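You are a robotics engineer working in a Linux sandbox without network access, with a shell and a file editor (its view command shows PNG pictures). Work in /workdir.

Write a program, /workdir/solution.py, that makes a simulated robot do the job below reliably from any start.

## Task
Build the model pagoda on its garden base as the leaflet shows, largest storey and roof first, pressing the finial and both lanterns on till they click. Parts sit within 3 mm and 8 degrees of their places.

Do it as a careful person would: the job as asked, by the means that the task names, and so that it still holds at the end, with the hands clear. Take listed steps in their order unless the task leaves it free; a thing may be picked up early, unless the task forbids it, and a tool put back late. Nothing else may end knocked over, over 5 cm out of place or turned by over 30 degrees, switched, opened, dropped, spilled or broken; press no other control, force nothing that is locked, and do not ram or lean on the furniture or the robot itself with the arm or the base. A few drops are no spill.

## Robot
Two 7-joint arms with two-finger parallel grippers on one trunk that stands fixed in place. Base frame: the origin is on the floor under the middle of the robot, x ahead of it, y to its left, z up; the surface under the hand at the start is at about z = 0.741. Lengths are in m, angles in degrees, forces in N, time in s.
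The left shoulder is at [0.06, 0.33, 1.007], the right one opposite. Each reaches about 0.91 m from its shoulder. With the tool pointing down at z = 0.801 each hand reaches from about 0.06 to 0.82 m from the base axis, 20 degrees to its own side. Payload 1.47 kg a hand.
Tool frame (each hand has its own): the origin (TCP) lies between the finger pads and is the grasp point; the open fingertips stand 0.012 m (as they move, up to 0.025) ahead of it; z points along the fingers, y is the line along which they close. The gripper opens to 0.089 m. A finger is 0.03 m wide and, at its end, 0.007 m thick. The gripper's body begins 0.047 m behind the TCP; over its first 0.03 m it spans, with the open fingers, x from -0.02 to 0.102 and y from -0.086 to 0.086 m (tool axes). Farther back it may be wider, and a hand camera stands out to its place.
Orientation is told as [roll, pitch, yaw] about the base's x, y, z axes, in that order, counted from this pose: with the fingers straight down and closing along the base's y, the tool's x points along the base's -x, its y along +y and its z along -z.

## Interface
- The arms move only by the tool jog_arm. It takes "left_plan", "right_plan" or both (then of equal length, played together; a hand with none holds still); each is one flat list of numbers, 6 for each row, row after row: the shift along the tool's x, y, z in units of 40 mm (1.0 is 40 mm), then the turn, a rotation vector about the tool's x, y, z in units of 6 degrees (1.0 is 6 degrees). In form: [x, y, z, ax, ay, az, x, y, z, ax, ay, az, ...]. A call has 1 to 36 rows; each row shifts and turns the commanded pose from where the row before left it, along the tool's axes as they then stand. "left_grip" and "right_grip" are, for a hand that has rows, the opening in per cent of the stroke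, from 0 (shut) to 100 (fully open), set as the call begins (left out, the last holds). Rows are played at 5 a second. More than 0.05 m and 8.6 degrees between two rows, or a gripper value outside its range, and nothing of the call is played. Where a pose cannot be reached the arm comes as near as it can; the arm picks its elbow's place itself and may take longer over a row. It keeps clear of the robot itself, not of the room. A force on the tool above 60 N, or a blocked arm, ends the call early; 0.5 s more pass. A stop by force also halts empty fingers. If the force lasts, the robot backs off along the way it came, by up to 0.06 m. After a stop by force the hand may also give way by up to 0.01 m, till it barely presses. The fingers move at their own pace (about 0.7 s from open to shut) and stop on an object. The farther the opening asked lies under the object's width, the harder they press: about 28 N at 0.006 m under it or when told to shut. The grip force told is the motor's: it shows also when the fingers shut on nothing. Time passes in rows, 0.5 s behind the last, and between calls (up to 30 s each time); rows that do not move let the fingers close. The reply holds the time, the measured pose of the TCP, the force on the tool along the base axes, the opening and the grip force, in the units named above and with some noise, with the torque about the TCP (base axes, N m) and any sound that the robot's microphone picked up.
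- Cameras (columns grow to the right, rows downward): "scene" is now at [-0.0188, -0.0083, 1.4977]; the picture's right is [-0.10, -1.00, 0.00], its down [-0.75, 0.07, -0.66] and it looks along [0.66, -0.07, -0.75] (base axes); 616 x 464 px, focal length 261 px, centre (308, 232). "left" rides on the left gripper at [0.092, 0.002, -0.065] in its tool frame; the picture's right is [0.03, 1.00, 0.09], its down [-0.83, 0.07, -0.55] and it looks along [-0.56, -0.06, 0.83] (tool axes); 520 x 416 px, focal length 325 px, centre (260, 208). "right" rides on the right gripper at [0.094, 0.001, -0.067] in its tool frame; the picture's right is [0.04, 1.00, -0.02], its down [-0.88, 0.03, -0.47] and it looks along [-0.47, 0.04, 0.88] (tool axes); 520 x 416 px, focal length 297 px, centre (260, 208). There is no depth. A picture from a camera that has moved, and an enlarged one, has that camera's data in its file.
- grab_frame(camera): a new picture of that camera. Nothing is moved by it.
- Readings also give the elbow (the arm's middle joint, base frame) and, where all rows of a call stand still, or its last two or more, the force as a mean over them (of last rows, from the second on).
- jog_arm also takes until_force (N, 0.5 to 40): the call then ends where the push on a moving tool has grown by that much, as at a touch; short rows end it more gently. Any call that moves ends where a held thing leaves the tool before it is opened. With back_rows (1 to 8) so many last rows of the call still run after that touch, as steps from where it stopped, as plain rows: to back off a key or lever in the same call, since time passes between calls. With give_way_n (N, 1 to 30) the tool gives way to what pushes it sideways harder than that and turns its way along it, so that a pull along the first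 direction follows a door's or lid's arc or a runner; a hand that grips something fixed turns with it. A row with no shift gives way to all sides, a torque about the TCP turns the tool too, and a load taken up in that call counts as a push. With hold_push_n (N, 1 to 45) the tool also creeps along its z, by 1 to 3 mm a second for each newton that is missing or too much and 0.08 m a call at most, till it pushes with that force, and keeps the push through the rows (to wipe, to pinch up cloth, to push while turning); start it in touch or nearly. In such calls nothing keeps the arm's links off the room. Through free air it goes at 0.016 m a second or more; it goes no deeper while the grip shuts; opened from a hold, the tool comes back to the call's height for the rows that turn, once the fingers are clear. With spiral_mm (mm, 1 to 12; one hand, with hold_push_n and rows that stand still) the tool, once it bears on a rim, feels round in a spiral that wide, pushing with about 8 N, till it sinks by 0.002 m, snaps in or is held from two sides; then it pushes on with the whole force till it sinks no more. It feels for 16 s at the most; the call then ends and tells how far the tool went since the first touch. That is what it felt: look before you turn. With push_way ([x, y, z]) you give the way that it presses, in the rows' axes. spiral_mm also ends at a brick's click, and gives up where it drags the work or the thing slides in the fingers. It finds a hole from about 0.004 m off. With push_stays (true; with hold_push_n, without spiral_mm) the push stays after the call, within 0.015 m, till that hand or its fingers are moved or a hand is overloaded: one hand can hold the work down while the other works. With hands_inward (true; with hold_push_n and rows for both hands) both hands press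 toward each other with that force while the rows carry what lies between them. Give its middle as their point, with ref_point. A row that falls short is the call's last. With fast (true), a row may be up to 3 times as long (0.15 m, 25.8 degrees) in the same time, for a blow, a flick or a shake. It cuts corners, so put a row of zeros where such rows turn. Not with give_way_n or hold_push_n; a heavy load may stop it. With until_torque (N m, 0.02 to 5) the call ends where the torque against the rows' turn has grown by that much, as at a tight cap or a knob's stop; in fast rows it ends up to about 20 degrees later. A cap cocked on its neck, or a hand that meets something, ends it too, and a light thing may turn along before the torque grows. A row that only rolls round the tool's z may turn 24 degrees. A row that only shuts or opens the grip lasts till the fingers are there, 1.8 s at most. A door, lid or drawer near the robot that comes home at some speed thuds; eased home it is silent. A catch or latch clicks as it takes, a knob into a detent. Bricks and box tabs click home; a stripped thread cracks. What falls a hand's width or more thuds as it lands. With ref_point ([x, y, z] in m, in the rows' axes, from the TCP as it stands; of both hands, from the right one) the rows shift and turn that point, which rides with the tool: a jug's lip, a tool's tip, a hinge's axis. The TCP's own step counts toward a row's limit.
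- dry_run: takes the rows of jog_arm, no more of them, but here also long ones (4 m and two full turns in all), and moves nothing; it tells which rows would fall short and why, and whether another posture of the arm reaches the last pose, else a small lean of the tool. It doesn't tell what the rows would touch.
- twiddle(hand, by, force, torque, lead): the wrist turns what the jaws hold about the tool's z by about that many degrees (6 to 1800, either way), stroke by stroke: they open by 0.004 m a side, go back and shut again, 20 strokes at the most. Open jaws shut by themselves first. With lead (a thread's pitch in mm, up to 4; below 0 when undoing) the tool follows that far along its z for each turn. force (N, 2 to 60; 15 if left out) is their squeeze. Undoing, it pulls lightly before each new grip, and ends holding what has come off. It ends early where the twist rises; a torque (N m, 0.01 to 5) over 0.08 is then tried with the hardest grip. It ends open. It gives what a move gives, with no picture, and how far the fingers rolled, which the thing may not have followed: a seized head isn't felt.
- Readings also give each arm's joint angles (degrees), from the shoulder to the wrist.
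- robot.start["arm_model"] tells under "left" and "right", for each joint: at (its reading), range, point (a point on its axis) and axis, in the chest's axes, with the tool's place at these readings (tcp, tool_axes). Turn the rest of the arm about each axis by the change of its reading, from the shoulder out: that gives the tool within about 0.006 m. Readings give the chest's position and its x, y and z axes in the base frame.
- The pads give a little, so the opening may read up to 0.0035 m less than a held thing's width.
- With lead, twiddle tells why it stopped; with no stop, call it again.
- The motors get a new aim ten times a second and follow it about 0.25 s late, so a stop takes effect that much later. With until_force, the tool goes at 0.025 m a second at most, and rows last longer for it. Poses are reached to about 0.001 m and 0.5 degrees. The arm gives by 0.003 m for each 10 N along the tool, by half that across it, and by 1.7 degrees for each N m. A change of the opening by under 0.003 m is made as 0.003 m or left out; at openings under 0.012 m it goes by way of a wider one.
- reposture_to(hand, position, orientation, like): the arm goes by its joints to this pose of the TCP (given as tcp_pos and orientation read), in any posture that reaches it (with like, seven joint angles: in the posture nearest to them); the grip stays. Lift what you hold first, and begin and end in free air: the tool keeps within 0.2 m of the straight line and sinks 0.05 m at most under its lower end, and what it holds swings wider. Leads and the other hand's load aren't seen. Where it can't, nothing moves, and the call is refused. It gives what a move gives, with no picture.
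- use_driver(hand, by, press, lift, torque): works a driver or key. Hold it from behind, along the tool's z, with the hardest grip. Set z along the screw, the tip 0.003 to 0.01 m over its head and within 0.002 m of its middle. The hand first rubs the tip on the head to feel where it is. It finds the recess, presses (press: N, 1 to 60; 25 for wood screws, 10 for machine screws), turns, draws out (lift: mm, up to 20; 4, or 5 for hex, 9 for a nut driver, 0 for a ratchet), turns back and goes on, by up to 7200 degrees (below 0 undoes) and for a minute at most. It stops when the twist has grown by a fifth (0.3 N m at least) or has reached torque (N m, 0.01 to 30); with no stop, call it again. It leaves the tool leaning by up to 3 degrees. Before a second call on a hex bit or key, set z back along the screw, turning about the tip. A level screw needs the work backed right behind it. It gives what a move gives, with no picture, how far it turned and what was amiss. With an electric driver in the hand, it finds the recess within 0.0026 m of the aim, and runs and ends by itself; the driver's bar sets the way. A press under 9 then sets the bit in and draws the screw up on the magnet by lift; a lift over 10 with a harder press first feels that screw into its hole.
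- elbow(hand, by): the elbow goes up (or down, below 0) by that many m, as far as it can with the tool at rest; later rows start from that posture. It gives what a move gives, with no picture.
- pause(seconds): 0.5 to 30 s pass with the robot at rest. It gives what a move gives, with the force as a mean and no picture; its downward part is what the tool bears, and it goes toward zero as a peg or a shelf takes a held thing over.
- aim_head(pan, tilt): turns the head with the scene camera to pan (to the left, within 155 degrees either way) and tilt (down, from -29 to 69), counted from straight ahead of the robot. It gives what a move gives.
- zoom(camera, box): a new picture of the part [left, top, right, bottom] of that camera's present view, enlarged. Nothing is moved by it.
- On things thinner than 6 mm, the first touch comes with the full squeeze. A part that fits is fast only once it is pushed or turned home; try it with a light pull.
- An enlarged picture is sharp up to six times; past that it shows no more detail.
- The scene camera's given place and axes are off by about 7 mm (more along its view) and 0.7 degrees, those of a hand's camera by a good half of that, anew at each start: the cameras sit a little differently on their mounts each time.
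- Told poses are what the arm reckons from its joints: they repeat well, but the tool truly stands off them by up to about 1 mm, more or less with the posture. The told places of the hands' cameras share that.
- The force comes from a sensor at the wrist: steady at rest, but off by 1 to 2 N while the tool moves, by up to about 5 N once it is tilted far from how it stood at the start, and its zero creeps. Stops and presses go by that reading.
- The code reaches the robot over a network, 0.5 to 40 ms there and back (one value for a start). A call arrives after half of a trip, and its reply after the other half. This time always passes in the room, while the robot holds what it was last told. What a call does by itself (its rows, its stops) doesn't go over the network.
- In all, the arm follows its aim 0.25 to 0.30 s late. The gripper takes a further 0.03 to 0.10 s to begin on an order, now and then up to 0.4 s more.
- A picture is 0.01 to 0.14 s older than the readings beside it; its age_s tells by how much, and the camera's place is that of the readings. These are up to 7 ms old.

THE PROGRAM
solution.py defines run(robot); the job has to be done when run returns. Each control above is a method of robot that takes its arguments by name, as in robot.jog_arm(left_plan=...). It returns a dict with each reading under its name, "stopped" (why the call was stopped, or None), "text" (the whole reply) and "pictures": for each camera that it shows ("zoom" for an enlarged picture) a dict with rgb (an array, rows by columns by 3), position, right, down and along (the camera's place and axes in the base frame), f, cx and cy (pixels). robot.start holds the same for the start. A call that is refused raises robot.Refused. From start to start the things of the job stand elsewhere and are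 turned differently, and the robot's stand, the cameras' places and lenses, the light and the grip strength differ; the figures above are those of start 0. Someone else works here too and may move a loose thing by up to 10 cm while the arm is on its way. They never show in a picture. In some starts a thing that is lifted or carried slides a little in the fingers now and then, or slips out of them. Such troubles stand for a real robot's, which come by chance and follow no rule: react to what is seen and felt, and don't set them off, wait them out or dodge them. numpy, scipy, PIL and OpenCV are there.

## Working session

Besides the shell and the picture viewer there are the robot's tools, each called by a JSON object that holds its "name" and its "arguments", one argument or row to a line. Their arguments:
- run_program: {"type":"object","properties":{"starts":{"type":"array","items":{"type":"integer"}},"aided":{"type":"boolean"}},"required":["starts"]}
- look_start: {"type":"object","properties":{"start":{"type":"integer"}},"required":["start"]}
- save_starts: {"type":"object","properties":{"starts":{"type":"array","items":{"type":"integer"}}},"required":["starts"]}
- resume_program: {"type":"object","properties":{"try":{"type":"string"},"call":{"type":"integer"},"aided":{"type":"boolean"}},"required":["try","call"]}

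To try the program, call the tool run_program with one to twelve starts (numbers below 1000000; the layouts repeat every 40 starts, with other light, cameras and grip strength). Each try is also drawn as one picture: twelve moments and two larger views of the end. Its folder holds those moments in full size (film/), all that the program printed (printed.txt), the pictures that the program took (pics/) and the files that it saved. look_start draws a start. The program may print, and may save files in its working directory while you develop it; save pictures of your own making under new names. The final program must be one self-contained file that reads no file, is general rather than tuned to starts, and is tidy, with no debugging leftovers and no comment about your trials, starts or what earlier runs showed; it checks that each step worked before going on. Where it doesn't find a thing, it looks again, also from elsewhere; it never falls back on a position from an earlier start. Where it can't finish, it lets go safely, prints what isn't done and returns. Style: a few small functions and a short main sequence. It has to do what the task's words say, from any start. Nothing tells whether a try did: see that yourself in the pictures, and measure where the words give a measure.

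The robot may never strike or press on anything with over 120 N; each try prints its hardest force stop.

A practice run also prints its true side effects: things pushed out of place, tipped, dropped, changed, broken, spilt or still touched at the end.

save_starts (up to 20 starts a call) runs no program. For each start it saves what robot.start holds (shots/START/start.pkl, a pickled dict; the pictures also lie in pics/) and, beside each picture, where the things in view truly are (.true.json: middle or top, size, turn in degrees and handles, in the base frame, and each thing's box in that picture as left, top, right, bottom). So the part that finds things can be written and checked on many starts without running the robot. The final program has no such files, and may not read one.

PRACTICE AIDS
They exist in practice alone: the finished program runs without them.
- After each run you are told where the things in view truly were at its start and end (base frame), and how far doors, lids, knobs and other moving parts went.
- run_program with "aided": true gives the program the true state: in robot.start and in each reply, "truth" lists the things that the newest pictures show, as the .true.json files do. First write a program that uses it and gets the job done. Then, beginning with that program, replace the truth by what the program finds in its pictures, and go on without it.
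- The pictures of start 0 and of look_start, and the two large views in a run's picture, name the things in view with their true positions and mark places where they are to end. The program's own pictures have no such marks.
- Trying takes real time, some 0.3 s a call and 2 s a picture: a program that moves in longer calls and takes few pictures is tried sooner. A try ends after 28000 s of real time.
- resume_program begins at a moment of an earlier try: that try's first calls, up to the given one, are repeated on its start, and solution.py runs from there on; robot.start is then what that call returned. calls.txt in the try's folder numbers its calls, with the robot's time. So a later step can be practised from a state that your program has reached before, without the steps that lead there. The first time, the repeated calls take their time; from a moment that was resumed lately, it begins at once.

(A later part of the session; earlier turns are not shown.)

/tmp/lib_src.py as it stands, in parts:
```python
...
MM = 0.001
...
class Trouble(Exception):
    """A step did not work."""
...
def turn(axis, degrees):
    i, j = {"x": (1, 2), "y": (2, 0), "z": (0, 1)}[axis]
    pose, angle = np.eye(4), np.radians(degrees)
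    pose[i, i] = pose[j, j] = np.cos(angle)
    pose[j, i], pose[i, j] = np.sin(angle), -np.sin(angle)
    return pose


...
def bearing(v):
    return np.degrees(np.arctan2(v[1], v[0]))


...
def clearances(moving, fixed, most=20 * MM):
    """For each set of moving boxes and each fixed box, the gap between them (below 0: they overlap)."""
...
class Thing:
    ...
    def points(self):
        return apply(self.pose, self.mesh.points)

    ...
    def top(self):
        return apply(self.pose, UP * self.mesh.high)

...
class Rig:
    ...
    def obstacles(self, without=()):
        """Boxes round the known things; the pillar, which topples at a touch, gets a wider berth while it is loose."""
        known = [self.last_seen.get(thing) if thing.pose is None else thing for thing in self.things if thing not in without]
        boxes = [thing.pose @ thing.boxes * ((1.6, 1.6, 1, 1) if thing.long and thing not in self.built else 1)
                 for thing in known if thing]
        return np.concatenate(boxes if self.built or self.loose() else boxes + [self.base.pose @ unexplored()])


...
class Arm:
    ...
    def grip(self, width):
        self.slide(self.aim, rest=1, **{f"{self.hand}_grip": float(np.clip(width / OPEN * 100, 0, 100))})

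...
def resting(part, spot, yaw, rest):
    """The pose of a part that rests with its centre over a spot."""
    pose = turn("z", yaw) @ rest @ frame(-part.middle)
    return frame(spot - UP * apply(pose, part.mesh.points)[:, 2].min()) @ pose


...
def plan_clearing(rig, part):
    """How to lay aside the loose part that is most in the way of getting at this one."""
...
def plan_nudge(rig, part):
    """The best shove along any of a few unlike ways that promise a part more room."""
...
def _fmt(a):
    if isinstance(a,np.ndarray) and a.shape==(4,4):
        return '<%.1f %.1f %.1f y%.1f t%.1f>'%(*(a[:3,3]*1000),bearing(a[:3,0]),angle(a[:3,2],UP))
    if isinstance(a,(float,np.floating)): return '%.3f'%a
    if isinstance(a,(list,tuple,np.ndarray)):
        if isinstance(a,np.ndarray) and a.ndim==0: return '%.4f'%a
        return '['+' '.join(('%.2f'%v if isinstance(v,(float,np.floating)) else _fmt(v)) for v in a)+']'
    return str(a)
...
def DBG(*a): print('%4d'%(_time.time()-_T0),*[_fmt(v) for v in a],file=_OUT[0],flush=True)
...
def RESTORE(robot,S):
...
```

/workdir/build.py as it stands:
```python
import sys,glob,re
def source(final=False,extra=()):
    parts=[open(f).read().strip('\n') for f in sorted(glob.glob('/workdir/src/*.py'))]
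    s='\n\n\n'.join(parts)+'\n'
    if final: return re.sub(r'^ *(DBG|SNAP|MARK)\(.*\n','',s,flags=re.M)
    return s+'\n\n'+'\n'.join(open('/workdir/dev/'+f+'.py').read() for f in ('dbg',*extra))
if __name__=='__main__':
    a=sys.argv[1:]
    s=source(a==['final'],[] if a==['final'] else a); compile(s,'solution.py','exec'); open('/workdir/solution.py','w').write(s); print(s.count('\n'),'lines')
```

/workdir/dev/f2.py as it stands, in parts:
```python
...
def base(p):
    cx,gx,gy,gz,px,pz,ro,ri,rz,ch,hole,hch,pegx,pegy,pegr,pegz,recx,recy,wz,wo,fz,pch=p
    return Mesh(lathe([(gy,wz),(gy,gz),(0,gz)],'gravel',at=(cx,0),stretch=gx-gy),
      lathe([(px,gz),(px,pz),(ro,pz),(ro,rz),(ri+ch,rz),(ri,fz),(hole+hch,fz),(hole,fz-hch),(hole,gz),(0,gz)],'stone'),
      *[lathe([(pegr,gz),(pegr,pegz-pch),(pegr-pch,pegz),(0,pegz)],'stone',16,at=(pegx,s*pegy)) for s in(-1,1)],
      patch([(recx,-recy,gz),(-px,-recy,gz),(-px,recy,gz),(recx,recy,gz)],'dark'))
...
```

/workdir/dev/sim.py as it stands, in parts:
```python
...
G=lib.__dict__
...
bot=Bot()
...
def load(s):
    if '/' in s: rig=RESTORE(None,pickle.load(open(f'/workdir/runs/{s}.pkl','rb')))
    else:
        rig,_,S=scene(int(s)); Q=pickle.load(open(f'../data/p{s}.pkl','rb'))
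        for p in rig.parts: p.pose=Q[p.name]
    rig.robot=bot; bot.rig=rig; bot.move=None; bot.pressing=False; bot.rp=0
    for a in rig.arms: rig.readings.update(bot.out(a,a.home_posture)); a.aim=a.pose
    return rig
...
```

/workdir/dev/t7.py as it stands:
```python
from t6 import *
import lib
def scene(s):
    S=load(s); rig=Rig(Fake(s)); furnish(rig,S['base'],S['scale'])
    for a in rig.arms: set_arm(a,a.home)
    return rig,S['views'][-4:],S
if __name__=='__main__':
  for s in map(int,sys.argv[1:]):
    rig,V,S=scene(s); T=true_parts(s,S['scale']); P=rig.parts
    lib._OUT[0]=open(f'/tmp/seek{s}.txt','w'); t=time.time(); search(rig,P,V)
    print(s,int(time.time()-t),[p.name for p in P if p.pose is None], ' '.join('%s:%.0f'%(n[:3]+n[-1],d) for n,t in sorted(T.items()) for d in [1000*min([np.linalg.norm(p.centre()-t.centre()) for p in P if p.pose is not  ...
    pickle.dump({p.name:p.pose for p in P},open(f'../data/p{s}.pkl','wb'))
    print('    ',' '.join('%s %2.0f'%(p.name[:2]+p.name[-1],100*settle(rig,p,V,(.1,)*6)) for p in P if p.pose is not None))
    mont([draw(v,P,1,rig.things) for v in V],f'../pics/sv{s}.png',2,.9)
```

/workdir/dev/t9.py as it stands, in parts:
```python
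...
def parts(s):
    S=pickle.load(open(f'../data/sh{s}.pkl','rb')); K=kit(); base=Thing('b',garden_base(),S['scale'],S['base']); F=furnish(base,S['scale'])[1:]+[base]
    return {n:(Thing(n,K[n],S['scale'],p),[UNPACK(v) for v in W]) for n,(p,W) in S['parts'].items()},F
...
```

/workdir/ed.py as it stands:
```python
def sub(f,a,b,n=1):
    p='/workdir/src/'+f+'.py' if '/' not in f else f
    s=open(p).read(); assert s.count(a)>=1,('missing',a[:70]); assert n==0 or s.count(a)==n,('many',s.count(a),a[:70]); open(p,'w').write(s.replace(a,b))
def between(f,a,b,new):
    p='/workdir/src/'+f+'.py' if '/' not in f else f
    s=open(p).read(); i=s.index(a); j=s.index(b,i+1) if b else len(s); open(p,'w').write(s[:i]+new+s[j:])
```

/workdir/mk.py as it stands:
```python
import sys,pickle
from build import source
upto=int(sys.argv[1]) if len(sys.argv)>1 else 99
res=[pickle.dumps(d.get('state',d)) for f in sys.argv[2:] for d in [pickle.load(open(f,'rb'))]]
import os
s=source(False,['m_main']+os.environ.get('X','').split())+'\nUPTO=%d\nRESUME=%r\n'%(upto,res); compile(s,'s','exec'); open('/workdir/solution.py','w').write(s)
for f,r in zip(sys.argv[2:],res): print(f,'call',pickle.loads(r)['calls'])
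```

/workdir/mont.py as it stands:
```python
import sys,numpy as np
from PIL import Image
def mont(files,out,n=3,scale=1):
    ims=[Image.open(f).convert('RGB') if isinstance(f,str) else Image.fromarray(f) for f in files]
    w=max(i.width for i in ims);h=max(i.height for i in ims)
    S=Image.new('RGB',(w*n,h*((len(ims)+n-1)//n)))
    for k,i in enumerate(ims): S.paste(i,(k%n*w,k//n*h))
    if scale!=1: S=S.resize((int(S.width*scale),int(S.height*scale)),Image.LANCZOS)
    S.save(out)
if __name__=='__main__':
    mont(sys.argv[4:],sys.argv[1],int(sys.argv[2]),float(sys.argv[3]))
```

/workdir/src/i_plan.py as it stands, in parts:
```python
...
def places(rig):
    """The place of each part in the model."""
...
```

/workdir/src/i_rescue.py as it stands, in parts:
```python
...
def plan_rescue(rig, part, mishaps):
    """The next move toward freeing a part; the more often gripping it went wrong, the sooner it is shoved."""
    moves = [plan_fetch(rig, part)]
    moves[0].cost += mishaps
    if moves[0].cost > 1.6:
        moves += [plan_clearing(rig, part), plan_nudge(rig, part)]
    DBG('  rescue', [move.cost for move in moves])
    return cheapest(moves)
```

```bash
cd /workdir && grep -E "stair|survey" runs/044_start23/dbg.txt | cut -c1-200 | tail -4; cat > dev/p7.py <<'E'
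_DROPS={(.686,.101):(13,.5),(.646,.095):(6,.85),(.688,.039):(13,.8),(.672,-.003):(10,.7),(.64,-.038):(12,.9),(.684,.116):(9,.8),(.609,-.162):(13,.3),(.639,-.106):(14,.8),(.674,-.046):(15,.7),(.638,.056):(16,.7),(.633,.027):(11,.9),(.645,.056):(8,.6)}
_travel=Arm.travel; _DROPPED=[]
def _dropping(self,goal,detours=3):
    rig=self.rig
    if self.load and not _DROPPED:
        k,u=_DROPS[min(_DROPS,key=lambda p:np.linalg.norm(rig.base.pose[:2,3]-p))]
        if self.load is rig.parts[k] and np.linalg.norm((goal@self.hold-rig.base.pose)[:2,3])<.02:
            mid=goal.copy(); mid[:2,3]+=(1-u)*(self.pose-goal)[:2,3]; _DROPPED.append(1)
            with contextlib.suppress(Trouble): _travel(self,mid)
            w=self.width; DBG('TROUBLE forced drop',self.load.pose); self.grip(w+14*MM); self.grip(max(0,w-7*MM))
            raise Trouble('dropped')
    return _travel(self,goal,detours)
Arm.travel=_dropping
E
cat > dev/p8.py <<'E'
from sim import *
rng=np.random.default_rng(int(sys.argv[1]))
for s in sys.argv[2:]:
    rig=load(s+'/state00'); k=13; P=places(rig)
    for p in rig.parts[:k]: p.pose=P[p].pose(); rig.built.append(p)
    part=rig.parts[k]; fixed=rig.obstacles([part,rig.mat])
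    while True:
        pose=rig.mat.pose@resting(part,np.r_[rng.uniform(-.1,.09),rng.uniform(-.4,.0),0],rng.uniform(0,360),turn('y',90))
        if clearances((pose@part.boxes)[None],fixed).min()>0: break
    part.pose=pose; print(s,part.name,lib._fmt(pose),'dir %.0f'%bearing(pose[:3,2]),'base',rig.base.pose[:2,3])
    try: G['mount'](rig,part,0); print('  ok',bot.rp)
    except Trouble as e: print('  FAILED',e)
E
cd dev; export OMP_NUM_THREADS=1 OPENBLAS_NUM_THREADS=1; (C=0 python3 p8.py 1 039_start{0,1,2,4,5,12,18} > /tmp/a.txt 2>&1 & C=0 python3 p8.py 2 038_start{3,6,7,8,9,10,36} > /tmp/b.txt 2>&1; wait); cat /tmp/a.txt /tmp/b.txt | tr -d '\n' | sed 's/03[89]_/\n/g' | tr -s ' ' | cut -c1-190
```

```text
 249   seek [763.98 246.75 757.01] [stair <772.1 240.8 748.8 y175.0 t4.3>] [0.15 0.15 0.24]
 255   seek [774.15 155.32 757.02] [stair <789.5 162.4 767.5 y7.8 t176.0>] [0.17 0.17 0.31]
 258   seek [529.00 43.54 757.06] [stair <539.6 36.5 765.2 y177.4 t92.0>] [0.09 0.09 0.11]
 265 survey [left lantern right lantern stair storey 1 roof 1 storey 2 roof 2 storey 3 roof 3 storey 4 roof 4 storey 5 roof 5 pillar spire block ringed spire finial] missing []

start0 pillar <509.1 -255.5 752.8 y-19.0 t90.0> dir -90 base [ 0.613 -0.093] pillar r c3.1 w5 h-90 t0>h29 t90 ok 11
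start1 pillar <420.7 -185.3 746.5 y54.8 t90.0> dir -2 base [0.617 0.023] pillar r c3.0 w5 h-2 t0>h35 t90 ok 11
start2 pillar <498.6 -231.3 752.9 y38.9 t90.0> dir -5 base [0.687 0.101] FAILED there is no room to grip the pillar
start4 pillar <743.0 -267.4 752.4 y45.8 t90.0> dir -134 base [ 0.685 -0.008] pillar r c2.5 w5 h-134 t-30>h31 t60 ok 11
start5 pillar <633.3 -124.1 758.1 y63.0 t90.0> dir 166 base [0.638 0.097] pillar r c0.9 w5 h166 t-40>h31 t50 ok 16
start12 pillar <447.8 -132.3 749.3 y-34.4 t90.0> dir -59 base [ 0.659 -0.118] pillar r c3.0 w5 h-59 t0>h24 t90 ok 14
start18 pillar <661.6 -194.4 748.4 y68.7 t90.0> dir -123 base [0.646 0.095] pillar r c1.8 w5 h-123 t-10>h34 t80 ok 11
start3 pillar <486.5 -37.6 761.0 y42.8 t90.0> dir -61 base [0.615 0.132] pillar r c2.9 w5 h-61 t-0>h36 t90 ok 14
start6 pillar <488.4 -619.0 744.3 y-154.9 t90.0> dir 95 base [ 0.607 -0.121] pillar r c3.3 w5 h95 t-0>h26 t90 ok 11
start7 pillar <528.8 -309.3 755.6 y-74.7 t90.0> dir 50 base [ 0.64 -0.038] FAILED there is no room to grip the pillar
start8 pillar <694.6 -243.9 757.9 y-22.7 t90.0> dir 148 base [ 0.652 -0.046] pillar r c2.5 w5 h148 t-50>h25 t40 ok 13
start9 pillar <600.1 -514.9 761.1 y-171.7 t90.0> dir 123 base [ 0.602 -0.081] pillar r c3.3 w5 h123 t0>h29 t90 ok 11
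start10 pillar <596.6 -466.1 761.1 y-166.5 t90.0> dir 40 base [ 0.691 -0.024] pillar r c5.2 w5 h40 t10>h32 t100 ok 11
start36 pillar <744.9 -73.2 758.1 y-110.2 t90.0> dir -108 base [0.678 0. ] pillar r c3.1 w5 h-108 t0>h32 t90 ok 11
```

```bash
cd /workdir && grep -E "seek" runs/044_start23/dbg.txt | grep -E "stair|lantern" | cut -c1-200; cd dev; python3 - <<'E'
from lib import *
rig=RESTORE(None,pickle.load(open('/workdir/runs/044_start23/state_first.pkl','rb')))
DBG([p.pose for p in rig.parts[:3]])
E
cat show.py; K=1 C=2 python3 show.py 044_start23/s001
```

```text
 227   seek [749.88 -151.24 757.04] [left lantern <750.5 -152.0 757.2 y-1.1 t0.0>] [0.58 0.58 0.31]
 230   seek [739.73 -349.58 757.06] [left lantern <747.5 -348.6 765.4 y-177.1 t86.0>] [0.53 0.53 0.32]
 235   seek [788.55 -390.43 757.05] [stair <796.3 -393.3 749.3 y50.8 t0.9>] [0.20 0.20 0.40]
 238   seek [641.38 589.30 757.01] [left lantern <634.0 587.2 765.0 y0.8 t84.5>] [0.16 0.16 0.14]
 241   seek [552.36 629.71 757.02] [stair <541.4 609.6 771.1 y150.9 t88.2>] [0.22 0.22 0.22]
 243   seek [539.33 620.22 757.02] [stair <545.5 619.6 770.1 y-25.3 t176.1>] [0.22 0.22 0.24]
 249   seek [763.98 246.75 757.01] [stair <772.1 240.8 748.8 y175.0 t4.3>] [0.15 0.15 0.24]
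 255   seek [774.15 155.32 757.02] [stair <789.5 162.4 767.5 y7.8 t176.0>] [0.17 0.17 0.31]
 258   seek [529.00 43.54 757.06] [stair <539.6 36.5 765.2 y177.4 t92.0>] [0.09 0.09 0.11]
   0 [<750.5 -152.0 757.2 y-1.1 t0.0> <747.5 -348.6 765.4 y-177.1 t86.0> <796.3 -393.3 749.3 y50.8 t0.9>]
from lib import *
import os
ims=[]; k=float(os.environ.get('K',1))
for f in sys.argv[1:]:
    n=os.path.basename(glob.glob('/workdir/runs/'+f+'*.pkl')[0])[:-4].split('_')[-1]
    rig,V=snap(f); T=[p for p in rig.parts if p.name.replace(' ','')==n or p in rig.built or os.environ.get('ALL')]
    ims+=[draw(v,[rig.base]+T,k,rig.things,count=300) for v in V]
mont(ims,'../pics/m.png',int(os.environ.get('C',2)),1)
```

View /workdir/pics/m.png

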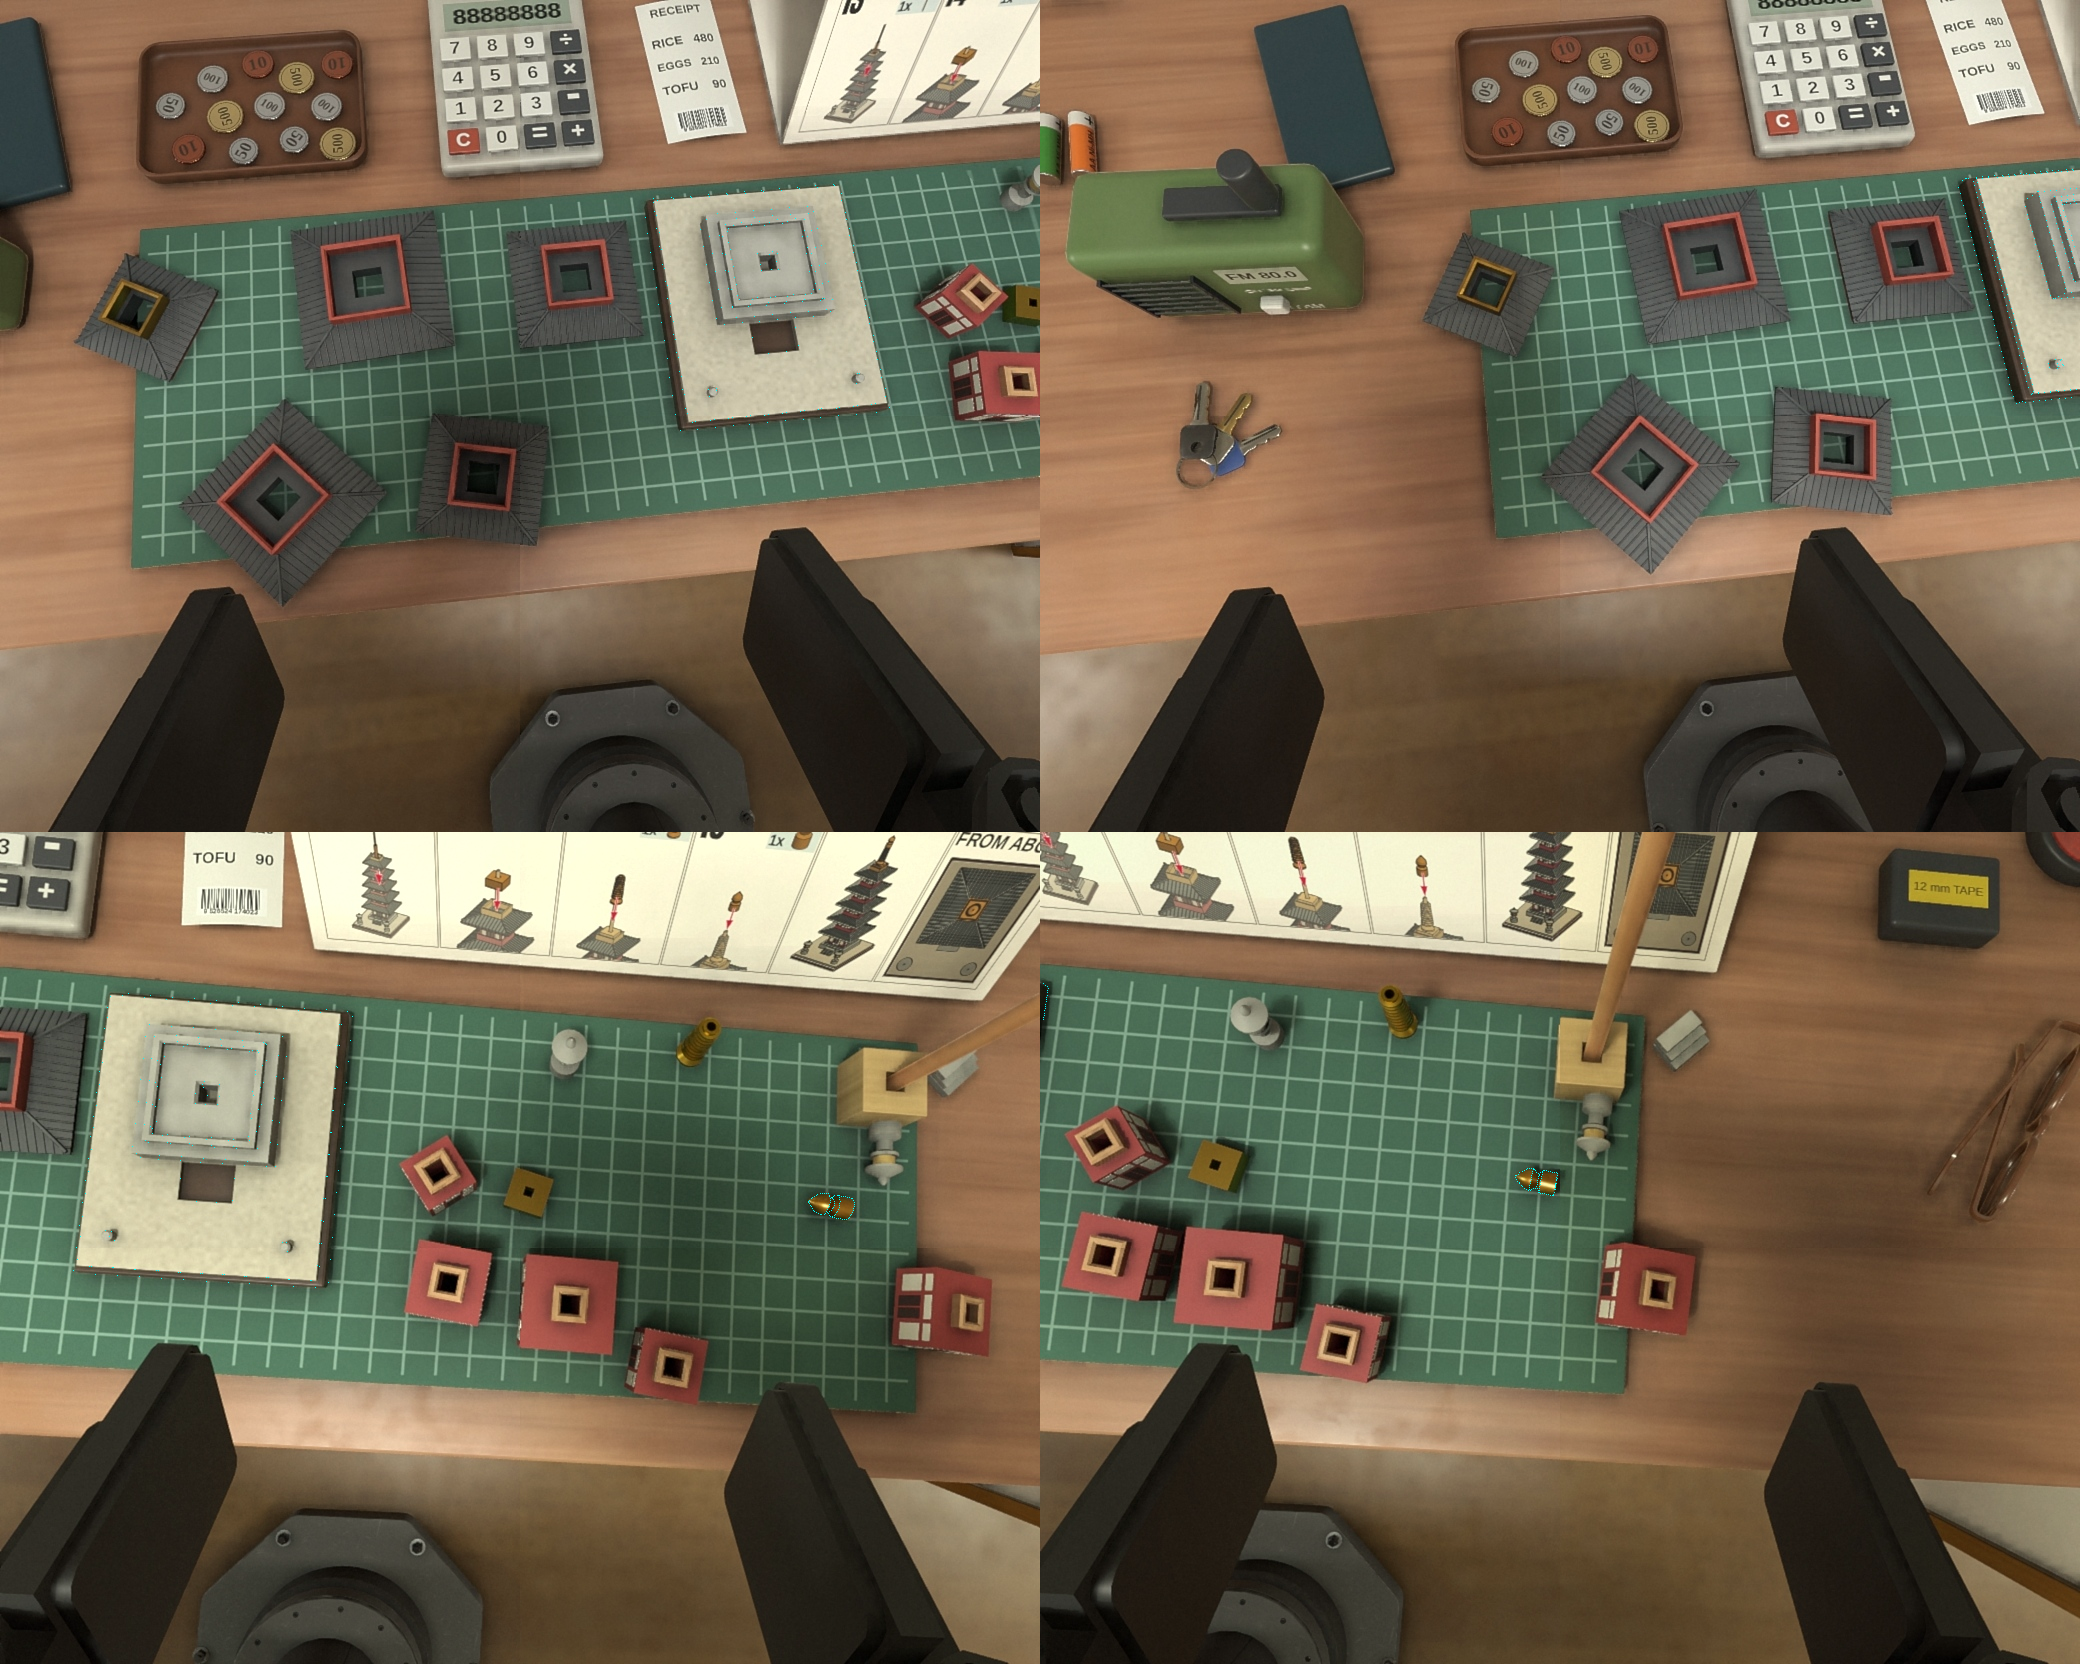

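```bash
cd /workdir && cat > /tmp/e.py <<'E'
from ed import *
sub('i_rescue','''        moves += [plan_clearing(rig, part), plan_nudge(rig, part)]
''','''        moves.append(plan_clearing(rig, part))
        if part.points()[:, 2].min() < rig.base.top()[2] + 3 * MM:
            moves.append(plan_nudge(rig, part))
''')
sub('i_rescue','the sooner it is shoved."""','the sooner one that lies low is shoved."""')
E
PYTHONPATH=. python3 /tmp/e.py; cp -r src bak/src_12; X=p7 python3 mk.py 99
```

```text
(no output)
```

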